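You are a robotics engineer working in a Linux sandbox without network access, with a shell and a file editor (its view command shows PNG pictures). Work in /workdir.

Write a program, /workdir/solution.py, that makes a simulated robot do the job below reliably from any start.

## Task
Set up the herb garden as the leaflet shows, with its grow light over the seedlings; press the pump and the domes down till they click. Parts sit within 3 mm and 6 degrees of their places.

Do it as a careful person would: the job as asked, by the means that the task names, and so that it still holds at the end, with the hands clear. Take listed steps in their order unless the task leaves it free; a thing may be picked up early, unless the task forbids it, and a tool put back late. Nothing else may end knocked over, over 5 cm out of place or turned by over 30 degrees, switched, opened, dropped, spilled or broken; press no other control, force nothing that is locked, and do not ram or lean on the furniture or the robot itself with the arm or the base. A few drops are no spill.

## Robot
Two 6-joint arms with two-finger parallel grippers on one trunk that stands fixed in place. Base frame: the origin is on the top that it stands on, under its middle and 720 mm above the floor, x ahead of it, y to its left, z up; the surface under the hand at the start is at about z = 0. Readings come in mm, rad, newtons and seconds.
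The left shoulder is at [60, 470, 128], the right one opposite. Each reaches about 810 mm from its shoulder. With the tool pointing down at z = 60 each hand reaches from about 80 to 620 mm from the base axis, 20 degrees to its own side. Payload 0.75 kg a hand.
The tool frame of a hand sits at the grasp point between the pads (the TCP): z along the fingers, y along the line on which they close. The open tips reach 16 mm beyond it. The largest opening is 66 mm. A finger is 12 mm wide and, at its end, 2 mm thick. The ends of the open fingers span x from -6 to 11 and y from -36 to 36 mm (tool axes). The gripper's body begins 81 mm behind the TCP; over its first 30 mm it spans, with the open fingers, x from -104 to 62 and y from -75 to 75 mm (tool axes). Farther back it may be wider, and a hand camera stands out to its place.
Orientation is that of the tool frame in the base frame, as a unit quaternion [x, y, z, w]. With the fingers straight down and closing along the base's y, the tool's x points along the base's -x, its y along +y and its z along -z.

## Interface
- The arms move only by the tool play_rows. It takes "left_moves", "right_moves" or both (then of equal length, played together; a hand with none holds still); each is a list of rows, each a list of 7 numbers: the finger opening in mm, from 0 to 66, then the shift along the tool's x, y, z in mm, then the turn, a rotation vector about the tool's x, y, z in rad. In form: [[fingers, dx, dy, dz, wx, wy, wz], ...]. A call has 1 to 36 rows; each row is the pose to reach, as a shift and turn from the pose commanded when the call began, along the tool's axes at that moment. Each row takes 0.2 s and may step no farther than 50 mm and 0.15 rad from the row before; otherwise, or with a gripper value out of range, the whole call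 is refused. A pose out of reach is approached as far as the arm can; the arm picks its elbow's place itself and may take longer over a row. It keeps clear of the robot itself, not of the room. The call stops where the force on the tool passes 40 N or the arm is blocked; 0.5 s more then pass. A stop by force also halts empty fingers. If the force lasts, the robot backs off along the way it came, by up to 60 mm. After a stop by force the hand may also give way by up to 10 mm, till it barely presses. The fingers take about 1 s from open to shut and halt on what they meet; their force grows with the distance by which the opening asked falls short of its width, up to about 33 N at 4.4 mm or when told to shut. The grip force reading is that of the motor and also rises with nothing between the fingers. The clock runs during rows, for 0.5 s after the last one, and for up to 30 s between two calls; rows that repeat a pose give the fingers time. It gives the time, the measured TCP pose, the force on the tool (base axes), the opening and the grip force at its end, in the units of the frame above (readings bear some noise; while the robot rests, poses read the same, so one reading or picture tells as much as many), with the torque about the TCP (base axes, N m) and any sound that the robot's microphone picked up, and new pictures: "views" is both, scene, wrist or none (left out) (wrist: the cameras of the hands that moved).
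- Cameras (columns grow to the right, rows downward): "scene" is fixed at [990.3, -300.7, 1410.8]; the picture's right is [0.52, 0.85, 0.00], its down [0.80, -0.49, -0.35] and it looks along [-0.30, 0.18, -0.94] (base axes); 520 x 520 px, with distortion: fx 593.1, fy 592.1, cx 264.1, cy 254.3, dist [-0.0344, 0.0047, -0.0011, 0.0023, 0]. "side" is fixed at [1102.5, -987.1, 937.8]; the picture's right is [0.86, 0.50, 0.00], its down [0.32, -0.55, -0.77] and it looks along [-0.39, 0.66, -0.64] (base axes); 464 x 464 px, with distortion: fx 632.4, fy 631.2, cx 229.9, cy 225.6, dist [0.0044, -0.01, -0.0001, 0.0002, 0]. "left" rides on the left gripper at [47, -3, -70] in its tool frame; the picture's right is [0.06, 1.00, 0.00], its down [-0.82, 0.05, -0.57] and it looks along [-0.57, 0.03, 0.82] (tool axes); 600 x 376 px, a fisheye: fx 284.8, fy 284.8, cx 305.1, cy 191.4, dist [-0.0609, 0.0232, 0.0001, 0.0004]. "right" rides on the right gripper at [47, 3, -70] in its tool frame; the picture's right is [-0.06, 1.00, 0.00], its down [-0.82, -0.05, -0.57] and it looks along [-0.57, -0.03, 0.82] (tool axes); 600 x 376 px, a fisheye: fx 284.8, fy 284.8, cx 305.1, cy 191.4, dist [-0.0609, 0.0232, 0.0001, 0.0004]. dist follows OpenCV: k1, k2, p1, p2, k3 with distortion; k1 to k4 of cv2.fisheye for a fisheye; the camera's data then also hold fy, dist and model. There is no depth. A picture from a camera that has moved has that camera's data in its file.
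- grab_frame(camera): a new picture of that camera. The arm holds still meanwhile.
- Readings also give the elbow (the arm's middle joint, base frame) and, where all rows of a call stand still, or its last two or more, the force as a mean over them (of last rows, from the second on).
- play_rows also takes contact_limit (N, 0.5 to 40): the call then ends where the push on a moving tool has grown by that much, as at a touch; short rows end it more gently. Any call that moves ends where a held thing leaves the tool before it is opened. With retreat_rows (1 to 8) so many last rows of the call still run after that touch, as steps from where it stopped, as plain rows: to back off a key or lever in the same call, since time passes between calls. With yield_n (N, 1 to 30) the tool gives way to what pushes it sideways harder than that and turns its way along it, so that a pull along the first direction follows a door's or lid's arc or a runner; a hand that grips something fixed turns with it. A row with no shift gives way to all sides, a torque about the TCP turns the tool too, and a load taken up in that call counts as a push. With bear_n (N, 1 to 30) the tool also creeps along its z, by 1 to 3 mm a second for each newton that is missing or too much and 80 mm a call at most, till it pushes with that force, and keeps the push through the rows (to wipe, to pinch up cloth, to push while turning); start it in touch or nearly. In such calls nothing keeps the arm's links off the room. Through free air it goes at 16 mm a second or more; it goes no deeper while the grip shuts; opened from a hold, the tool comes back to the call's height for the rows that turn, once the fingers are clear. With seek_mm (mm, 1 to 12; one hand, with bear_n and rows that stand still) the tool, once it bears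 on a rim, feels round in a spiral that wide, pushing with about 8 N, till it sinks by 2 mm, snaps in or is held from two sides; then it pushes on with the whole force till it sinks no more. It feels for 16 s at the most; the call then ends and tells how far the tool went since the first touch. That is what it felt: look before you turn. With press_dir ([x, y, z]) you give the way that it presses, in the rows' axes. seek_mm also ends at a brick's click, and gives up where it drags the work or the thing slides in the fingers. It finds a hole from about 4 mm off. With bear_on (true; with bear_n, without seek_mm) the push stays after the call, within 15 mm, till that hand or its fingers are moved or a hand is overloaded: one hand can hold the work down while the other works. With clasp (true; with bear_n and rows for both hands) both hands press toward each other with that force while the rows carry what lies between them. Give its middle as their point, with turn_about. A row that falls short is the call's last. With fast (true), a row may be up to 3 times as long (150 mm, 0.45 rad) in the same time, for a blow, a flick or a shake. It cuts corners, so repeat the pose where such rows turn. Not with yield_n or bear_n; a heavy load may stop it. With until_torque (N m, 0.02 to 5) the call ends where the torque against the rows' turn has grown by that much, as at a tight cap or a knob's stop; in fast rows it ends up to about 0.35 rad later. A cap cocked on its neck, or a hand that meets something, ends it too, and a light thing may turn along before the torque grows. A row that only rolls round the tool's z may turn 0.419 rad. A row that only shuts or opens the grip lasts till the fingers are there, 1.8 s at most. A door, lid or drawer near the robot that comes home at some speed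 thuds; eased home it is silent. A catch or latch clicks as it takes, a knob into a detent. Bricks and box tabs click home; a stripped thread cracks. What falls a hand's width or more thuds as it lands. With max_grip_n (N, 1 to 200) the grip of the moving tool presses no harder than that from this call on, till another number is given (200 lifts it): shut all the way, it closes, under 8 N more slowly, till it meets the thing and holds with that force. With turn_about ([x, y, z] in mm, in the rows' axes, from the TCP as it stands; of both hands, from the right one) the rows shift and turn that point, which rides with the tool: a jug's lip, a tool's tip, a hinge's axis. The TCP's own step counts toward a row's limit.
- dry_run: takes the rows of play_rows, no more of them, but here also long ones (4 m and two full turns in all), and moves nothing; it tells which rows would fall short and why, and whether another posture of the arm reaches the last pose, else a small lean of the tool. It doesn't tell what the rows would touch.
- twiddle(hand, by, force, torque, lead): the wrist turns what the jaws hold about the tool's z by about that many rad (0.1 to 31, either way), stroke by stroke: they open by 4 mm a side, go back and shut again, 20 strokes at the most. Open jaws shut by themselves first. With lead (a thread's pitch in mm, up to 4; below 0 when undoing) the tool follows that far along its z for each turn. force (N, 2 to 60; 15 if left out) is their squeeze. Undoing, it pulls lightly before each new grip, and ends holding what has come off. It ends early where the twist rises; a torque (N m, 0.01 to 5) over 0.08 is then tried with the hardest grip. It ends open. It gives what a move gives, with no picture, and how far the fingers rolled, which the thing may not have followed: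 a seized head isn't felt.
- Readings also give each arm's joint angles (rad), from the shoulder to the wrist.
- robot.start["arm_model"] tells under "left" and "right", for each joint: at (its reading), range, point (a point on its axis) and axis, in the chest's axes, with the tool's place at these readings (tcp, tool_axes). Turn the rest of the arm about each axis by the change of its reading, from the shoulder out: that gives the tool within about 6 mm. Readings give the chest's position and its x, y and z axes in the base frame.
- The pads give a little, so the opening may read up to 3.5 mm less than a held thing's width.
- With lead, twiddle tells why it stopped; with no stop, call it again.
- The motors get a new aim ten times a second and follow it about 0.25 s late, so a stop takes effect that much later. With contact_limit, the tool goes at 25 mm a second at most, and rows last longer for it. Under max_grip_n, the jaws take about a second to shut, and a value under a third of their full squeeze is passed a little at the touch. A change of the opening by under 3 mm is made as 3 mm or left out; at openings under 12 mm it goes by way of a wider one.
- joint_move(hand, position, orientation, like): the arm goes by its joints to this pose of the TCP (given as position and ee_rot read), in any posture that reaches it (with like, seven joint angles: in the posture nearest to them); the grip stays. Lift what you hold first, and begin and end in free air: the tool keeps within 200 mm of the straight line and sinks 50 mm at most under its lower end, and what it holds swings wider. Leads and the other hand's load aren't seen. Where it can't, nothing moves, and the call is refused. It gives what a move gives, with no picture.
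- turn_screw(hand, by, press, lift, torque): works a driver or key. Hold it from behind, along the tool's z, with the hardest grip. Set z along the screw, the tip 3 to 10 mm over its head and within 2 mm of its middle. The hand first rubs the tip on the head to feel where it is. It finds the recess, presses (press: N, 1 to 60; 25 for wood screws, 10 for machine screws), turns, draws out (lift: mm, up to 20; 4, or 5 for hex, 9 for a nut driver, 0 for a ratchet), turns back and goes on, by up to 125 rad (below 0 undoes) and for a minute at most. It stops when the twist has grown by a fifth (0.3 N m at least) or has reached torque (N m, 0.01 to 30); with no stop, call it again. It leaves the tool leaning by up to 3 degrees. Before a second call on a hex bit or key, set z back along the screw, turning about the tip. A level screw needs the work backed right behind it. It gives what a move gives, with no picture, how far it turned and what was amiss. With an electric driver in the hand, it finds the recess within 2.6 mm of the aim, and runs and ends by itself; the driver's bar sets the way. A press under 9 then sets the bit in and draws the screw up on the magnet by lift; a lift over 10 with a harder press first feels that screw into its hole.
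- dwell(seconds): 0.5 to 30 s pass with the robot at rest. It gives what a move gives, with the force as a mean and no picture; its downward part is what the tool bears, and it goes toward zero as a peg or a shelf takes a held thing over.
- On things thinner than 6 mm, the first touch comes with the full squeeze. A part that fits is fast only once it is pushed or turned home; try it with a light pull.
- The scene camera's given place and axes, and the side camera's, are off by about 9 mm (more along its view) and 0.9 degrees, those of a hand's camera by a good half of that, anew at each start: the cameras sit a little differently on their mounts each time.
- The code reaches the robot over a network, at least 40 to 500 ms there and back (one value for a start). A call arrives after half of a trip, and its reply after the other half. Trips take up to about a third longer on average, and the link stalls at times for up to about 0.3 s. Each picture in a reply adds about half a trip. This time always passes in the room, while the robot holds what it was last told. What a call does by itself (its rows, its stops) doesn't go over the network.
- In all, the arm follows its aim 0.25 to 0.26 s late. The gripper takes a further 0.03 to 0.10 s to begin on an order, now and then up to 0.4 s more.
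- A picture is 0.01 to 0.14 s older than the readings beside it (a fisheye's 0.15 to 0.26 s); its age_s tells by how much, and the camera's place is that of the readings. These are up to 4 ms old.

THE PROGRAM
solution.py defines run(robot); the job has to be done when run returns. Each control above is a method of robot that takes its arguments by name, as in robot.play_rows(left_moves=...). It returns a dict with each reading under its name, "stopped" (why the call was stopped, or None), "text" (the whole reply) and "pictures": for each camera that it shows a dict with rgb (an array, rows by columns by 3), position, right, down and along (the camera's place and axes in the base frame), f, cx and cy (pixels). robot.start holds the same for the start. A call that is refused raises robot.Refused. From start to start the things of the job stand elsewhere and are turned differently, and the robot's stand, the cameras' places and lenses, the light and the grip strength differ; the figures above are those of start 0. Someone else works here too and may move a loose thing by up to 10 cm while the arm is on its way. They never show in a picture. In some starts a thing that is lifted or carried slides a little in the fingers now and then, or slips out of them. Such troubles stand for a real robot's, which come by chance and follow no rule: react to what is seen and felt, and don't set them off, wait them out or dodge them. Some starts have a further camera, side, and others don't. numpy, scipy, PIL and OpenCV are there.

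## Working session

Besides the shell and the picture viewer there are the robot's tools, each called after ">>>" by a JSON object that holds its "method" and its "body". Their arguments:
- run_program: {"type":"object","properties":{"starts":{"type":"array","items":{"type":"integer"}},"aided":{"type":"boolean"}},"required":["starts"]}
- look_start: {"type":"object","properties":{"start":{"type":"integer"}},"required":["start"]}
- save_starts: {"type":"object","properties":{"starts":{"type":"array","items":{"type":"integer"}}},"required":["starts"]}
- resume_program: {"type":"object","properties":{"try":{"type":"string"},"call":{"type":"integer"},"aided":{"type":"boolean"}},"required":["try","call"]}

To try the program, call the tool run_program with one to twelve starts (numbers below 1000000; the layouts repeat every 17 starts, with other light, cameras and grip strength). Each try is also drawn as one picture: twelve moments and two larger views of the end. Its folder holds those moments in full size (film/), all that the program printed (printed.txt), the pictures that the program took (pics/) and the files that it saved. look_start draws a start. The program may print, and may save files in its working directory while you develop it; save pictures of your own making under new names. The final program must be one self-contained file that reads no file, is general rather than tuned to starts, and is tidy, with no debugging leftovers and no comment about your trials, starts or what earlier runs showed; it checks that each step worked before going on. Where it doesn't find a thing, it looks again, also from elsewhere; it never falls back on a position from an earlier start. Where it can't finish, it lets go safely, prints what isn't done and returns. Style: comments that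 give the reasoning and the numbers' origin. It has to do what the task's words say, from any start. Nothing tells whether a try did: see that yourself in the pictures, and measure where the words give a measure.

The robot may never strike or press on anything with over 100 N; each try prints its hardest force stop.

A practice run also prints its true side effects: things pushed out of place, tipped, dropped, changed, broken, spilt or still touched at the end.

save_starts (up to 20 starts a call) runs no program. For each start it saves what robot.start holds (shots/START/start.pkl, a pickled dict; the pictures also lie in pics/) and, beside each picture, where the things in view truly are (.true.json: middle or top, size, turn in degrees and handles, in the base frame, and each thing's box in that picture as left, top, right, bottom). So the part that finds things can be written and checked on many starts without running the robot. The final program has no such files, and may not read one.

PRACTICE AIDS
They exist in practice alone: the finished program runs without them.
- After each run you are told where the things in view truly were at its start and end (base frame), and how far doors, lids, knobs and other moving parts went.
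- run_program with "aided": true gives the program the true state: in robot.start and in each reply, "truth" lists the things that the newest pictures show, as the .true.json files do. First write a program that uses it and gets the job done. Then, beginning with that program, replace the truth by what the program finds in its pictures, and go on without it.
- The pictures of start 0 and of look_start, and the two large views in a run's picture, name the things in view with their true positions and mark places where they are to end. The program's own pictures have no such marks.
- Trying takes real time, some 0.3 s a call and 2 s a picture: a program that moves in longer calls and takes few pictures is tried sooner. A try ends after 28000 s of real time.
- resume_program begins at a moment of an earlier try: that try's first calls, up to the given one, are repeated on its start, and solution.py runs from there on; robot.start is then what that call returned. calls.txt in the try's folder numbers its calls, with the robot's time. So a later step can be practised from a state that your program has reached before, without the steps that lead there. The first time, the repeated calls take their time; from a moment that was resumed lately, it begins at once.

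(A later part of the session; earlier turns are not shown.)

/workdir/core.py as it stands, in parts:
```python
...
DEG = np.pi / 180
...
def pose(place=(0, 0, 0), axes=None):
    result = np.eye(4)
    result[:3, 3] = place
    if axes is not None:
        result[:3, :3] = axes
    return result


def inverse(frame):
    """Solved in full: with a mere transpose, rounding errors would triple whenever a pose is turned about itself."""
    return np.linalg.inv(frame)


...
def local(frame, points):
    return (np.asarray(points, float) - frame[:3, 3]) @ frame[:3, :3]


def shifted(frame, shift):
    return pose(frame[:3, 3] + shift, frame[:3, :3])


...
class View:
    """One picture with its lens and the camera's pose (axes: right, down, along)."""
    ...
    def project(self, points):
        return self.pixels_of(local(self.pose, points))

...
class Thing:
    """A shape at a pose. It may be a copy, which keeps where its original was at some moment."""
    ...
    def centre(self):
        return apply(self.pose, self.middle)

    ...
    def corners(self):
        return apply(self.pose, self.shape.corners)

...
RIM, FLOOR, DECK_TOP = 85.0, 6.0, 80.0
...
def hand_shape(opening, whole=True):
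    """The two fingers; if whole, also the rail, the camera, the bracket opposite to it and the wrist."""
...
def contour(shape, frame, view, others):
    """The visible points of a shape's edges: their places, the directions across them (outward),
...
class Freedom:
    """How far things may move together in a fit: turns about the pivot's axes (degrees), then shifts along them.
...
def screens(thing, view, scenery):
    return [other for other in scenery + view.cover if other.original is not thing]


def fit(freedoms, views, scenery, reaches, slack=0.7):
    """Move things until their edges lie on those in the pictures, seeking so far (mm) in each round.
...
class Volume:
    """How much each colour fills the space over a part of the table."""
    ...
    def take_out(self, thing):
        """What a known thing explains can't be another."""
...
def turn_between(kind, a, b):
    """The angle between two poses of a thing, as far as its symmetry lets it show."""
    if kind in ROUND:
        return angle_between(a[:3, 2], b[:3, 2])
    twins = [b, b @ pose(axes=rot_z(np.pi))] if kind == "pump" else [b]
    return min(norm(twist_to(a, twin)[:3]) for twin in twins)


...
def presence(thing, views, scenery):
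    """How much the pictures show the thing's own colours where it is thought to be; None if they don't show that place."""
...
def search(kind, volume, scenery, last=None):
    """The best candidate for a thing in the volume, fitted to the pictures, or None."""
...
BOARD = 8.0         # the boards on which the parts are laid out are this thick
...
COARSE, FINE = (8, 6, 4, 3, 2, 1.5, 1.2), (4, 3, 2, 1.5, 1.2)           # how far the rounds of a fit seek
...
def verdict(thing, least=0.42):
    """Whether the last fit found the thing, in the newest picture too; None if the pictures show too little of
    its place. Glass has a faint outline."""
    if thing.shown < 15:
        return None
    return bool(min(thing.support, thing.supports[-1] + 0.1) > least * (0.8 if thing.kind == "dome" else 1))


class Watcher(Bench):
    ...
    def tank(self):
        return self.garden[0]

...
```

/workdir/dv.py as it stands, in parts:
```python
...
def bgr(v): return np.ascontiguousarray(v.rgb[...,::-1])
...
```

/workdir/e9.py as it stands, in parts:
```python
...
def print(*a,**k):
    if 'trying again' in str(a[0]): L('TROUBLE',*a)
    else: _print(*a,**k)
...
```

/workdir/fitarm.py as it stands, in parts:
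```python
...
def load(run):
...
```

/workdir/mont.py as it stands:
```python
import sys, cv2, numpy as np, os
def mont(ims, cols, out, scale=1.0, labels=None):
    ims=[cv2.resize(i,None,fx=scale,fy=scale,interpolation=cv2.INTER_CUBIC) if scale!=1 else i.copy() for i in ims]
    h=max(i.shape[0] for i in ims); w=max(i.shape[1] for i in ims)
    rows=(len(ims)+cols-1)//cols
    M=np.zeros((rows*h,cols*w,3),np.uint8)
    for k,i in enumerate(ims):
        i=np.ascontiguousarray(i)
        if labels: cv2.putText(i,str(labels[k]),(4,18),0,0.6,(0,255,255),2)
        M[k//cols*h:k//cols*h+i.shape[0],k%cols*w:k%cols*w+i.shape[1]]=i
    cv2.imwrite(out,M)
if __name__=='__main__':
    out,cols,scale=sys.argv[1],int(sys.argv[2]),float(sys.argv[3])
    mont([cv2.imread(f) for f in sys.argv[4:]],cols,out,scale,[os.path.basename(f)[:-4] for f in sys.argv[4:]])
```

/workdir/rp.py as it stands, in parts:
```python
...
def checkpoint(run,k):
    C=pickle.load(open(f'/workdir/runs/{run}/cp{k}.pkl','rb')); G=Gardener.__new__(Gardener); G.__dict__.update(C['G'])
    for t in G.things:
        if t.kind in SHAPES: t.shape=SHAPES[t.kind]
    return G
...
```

View /workdir/runs/030_start2042/film.png

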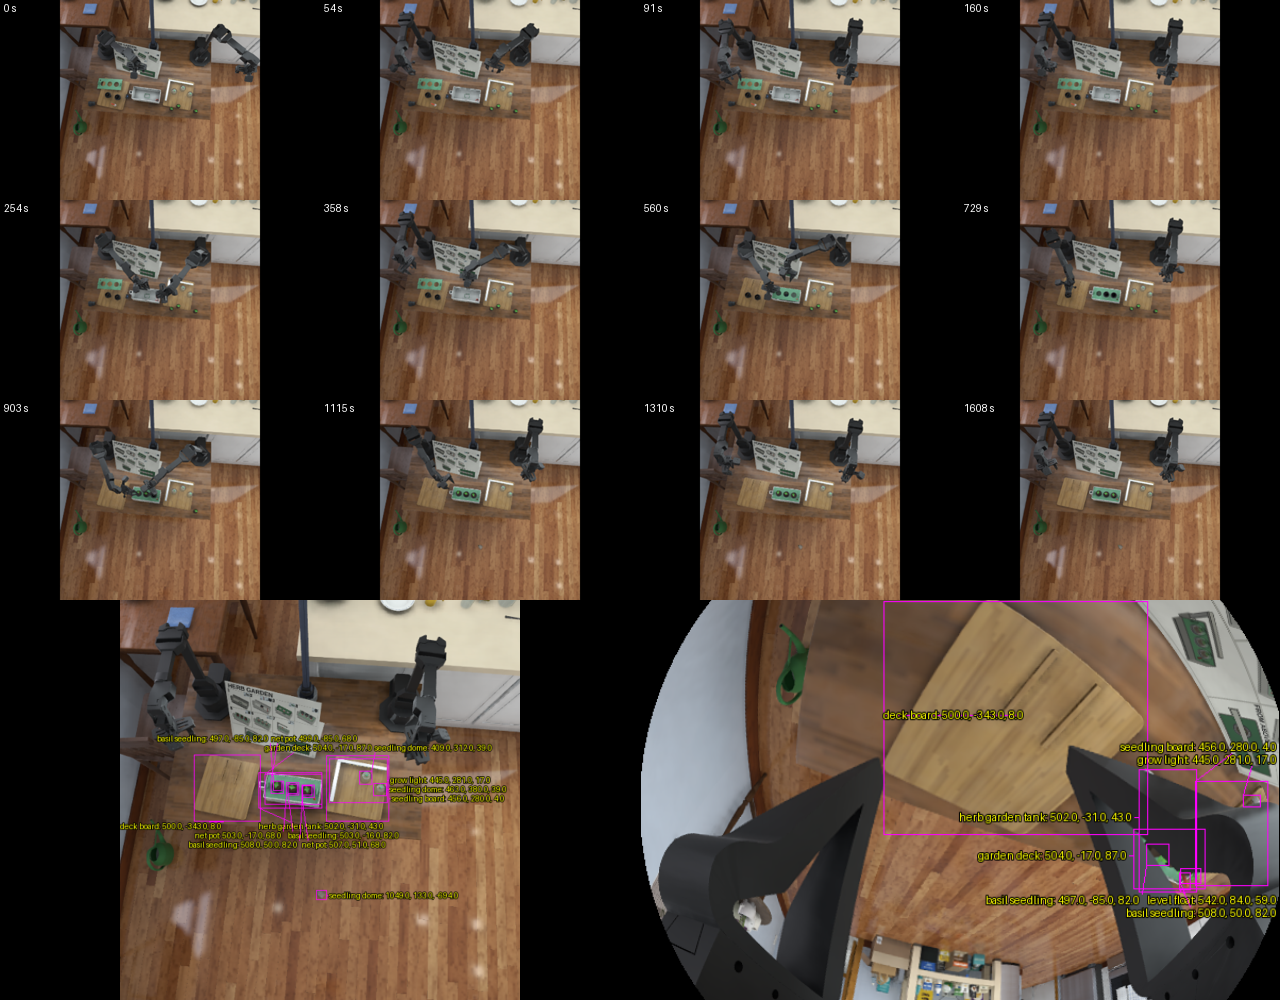

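```bash
cd /workdir && P=runs/030_start2042/pics; sed -n 594,603p runs/030_start2042/calls.txt | tr '\n' ';'; python3 mont.py view/m.png 3 0.85 $P/651_left.png $P/657_left.png $P/659_left.png $P/661_left.png $P/663_left.png $P/666_right.png; cat $P/657_left.json
```

```text
594 1012.5 s play_rows;595 1014.1 s play_rows;596 1014.1 s grab_frame;597 1020.5 s play_rows;598 1025.9 s play_rows;599 1026.9 s play_rows;600 1028.5 s play_rows;601 1030.6 s play_rows;602 1030.6 s grab_frame;603 1033.4 s play_rows;{"position": [452.7, -51.4, 247.4], "right": [-0.8711, -0.4345, -0.229], "down": [-0.4431, 0.8964, -0.0156], "along": [0.212, 0.0879, -0.9733], "f": 284.8, "cx": 305.1, "cy": 191.4, "fy": 284.8, "dist": [-0.0609, 0.0232, 0.0001, 0.0004], "model": "fisheye", "age_s": 0.206}
```

View /workdir/view/m.png

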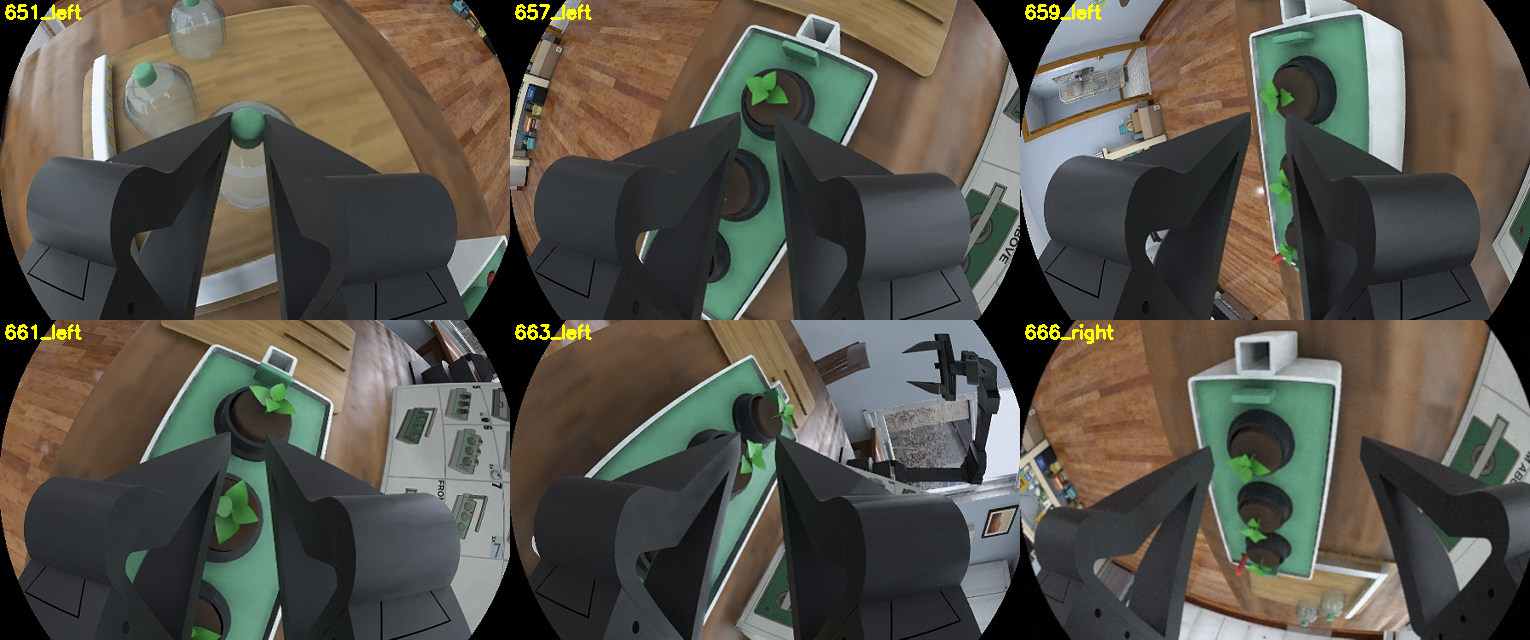

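```bash
cd /workdir && cat > /tmp/s7.py <<'E'
from rp import *
G=checkpoint('023_start2008',10); print(G.tank.centre,len(G.garden))
def view(n,side,op):
    A=G.arms[side]; f=f'/workdir/runs/030_start2042/pics/{n}_{side}'; p=json.load(open(f+'.json')); p['rgb']=cv2.imread(f+'.png')[...,::-1].copy(); v=View(side,p)
    v.cover=[Thing('fingers',v.pose@inverse(A.mount),hand_shape(op,False))]; v.cast=np.array([0.0,0])
    best=None; P=v.pose
    for d in [0*X]+[k*s*a for k in (12,25) for s in(1,-1) for a in (X,Y,Z)]:
        v.pose=shifted(P,d); v.cover[0].pose=v.pose@inverse(A.mount); v.cache.pop('free',None); c,=fit([Freedom(G.garden,G.tank.pose,[0.01]*6)],[v],G.garden,(16,12,8,6,4,3,2,1.5),15)
        s=G.tank.support+G.garden[3].support
        if best is None or s>best[0]: best=(s,c)
    v.pose=best[1]; v.cover[0].pose=v.pose@inverse(A.mount); print(n,round(best[0],2),(v.pose-P)[:3,3].round(1)); return v
V=[view(n,'left',14) for n in (657,659,661,663)]+[view(n,'right',66) for n in (666,670,672,675,677)]
t=Thing('dome',G.tank.pose@pose(-68*X+83*Z)); SC=G.garden+[t]
for k in (2,4):
    fit([Freedom([t], pose(t.centre), [3, 3, 3, 2, 2, 3])], V[:k], SC, COARSE[1:]); print(k,t.shown,round(t.support,2),np.round(t.supports,2),verdict(t),local(G.tank.pose,t.pose[:3,3]).round(1),round(turn_between('dome',t.pose,np.eye(4))/DEG),presence(t,V[:k],SC))
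t0=Thing('dome',G.tank.pose@pose(-68*X+83*Z)); fit([Freedom([t0], pose(t0.centre), [3, 3, 3, 2, 2, 3])], V[4:], SC[:-1], COARSE[1:]); print('right',t0.shown,t0.support,verdict(t0),presence(t0,V[4:],SC[:-1]))
ims=[]
for v in V:
    im=bgr(v).copy()
    for th,c in [(t,(0,0,255))]+[(g,(255,255,0)) for g in G.garden]:
        p,_,_,al=contour(th.shape,th.pose,v,screens(th,v,SC))
        for u in v.project(p): cv2.circle(im,tuple(np.round(u).astype(int)),1,c,-1)
    ims.append(im)
mont(ims,3,'/workdir/view/m.png',0.85)
for views,name in ((V[:4],'left'),(V[4:],'right')):
  for low,high,base in (([499-160,-85-160],[499+160,-85+160],BOARD/2),(G.tank.corners.min(0)[:2]-40,G.tank.corners.max(0)[:2]+40,DECK_TOP)):
    vol=Volume(views,np.array(low),np.array(high),base)
    for o in G.garden: vol.take_out(o)
    f=search('dome',vol,G.garden,t.pose); print(name,base,f and (f.support,f.shown,f.centre.round(),f.pose[2,2]))
E
time ./py /tmp/s7.py; grep -h "fit#.*tank.*| dome" runs/02[1236]*/log.txt | grep -v "^ *[0-9]* *[0-9]*  " | sed 's/.*| dome \([0-9.]*\).*/\1/' | sort -n | awk '{a[NR]=$1} END{print NR,a[1],a[2],a[3],a[5],a[10],a[int(NR/2)]}'
```

```text
[505.72 -30.77  42.7 ] 10
657 1.68 [-7.5 -5.4  1.3]
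659 1.66 [-5.5 -2.4  0.6]
661 1.61 [-4.4 -4.4  2.6]
663 1.57 [-5.1 -2.3  4.5]
666 1.56 [2.4 0.1 2.2]
670 1.51 [-1.2  6.8  3.9]
672 1.51 [ 5.  -0.5  0.4]
675 1.56 [-3.7 -4.7 -2. ]
677 1.19 [ 8.5 -2.6 -1.8]
2 136 0.1 [0.24 0.1 ] False [-68.5  -2.4  87.2] 1 0.20383644061236048
4 277 0.11 [0.25 0.09 0.14 0.19] False [-70.2  -3.   89.1] 1 0.19375228652608392
right 284 0.0789007152165706 False 0.2993247101354859
left 4.0 None
left 80.0 None
right 4.0 None
right 80.0 None
81 0.55 0.58 0.59 0.62 0.64 0.71
real	0m24.043s
user	0m23.805s
sys	0m0.174s
```

View /workdir/view/m.png

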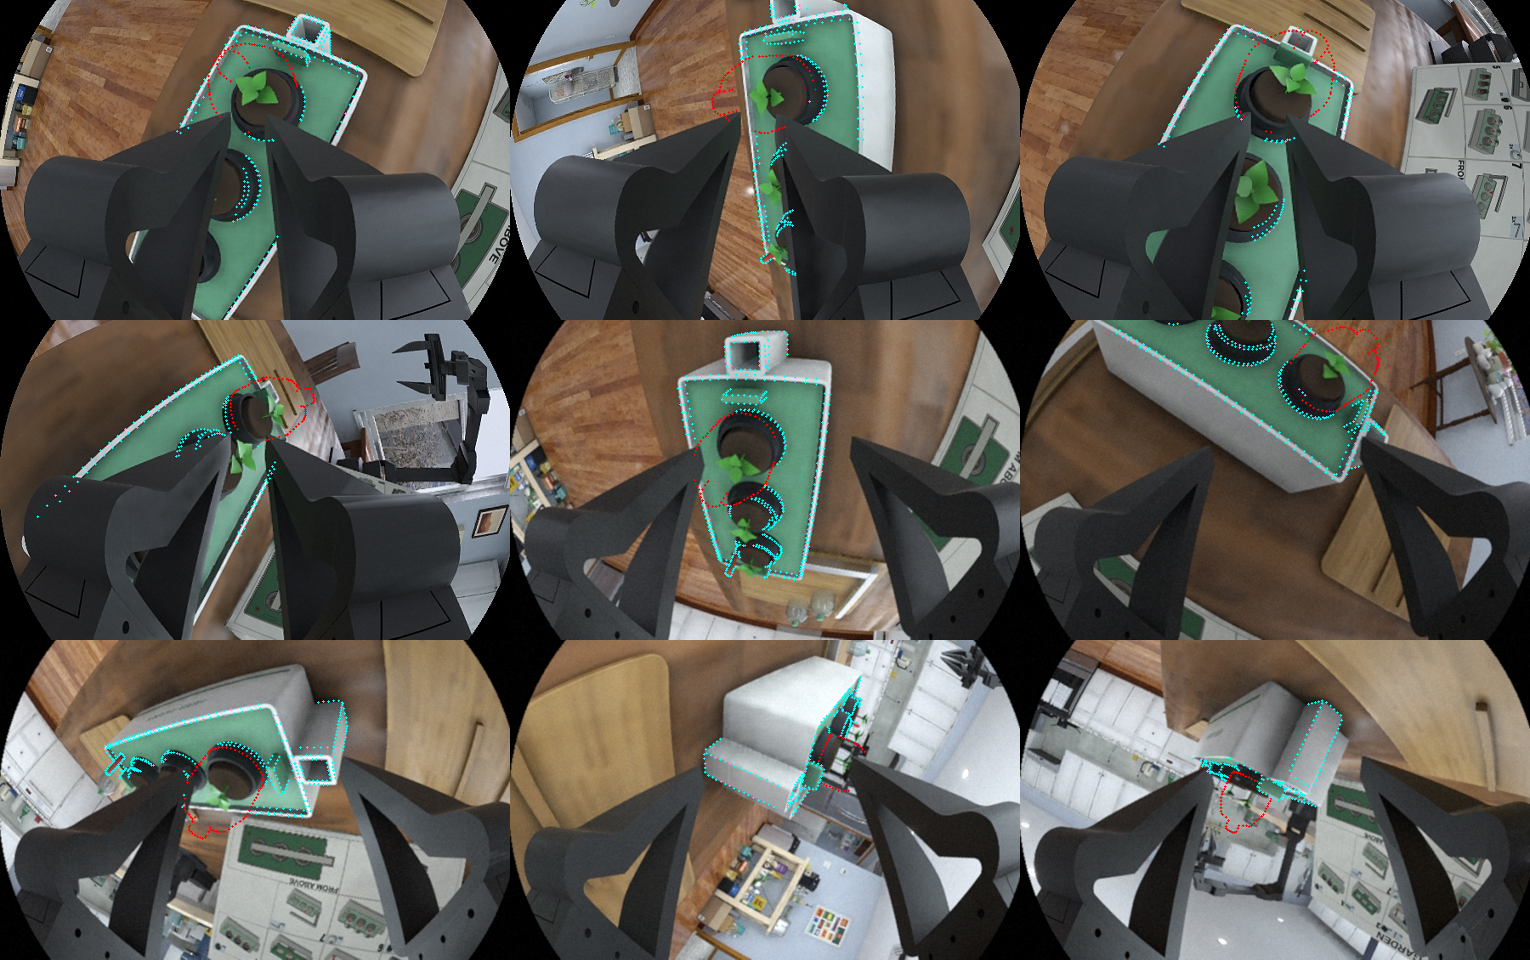

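```bash
cd /workdir && wc -l solution.py src/*
```

```text
  2497 solution.py
   175 src/10_geometry.py
    66 src/20_camera.py
   128 src/30_calibration.py
   172 src/40_arm.py
   158 src/50_shapes.py
   126 src/55_parts.py
   217 src/60_vision.py
   206 src/65_search.py
   434 src/70_planning.py
   258 src/80_survey.py
   557 src/90_job.py
  4994 total
```

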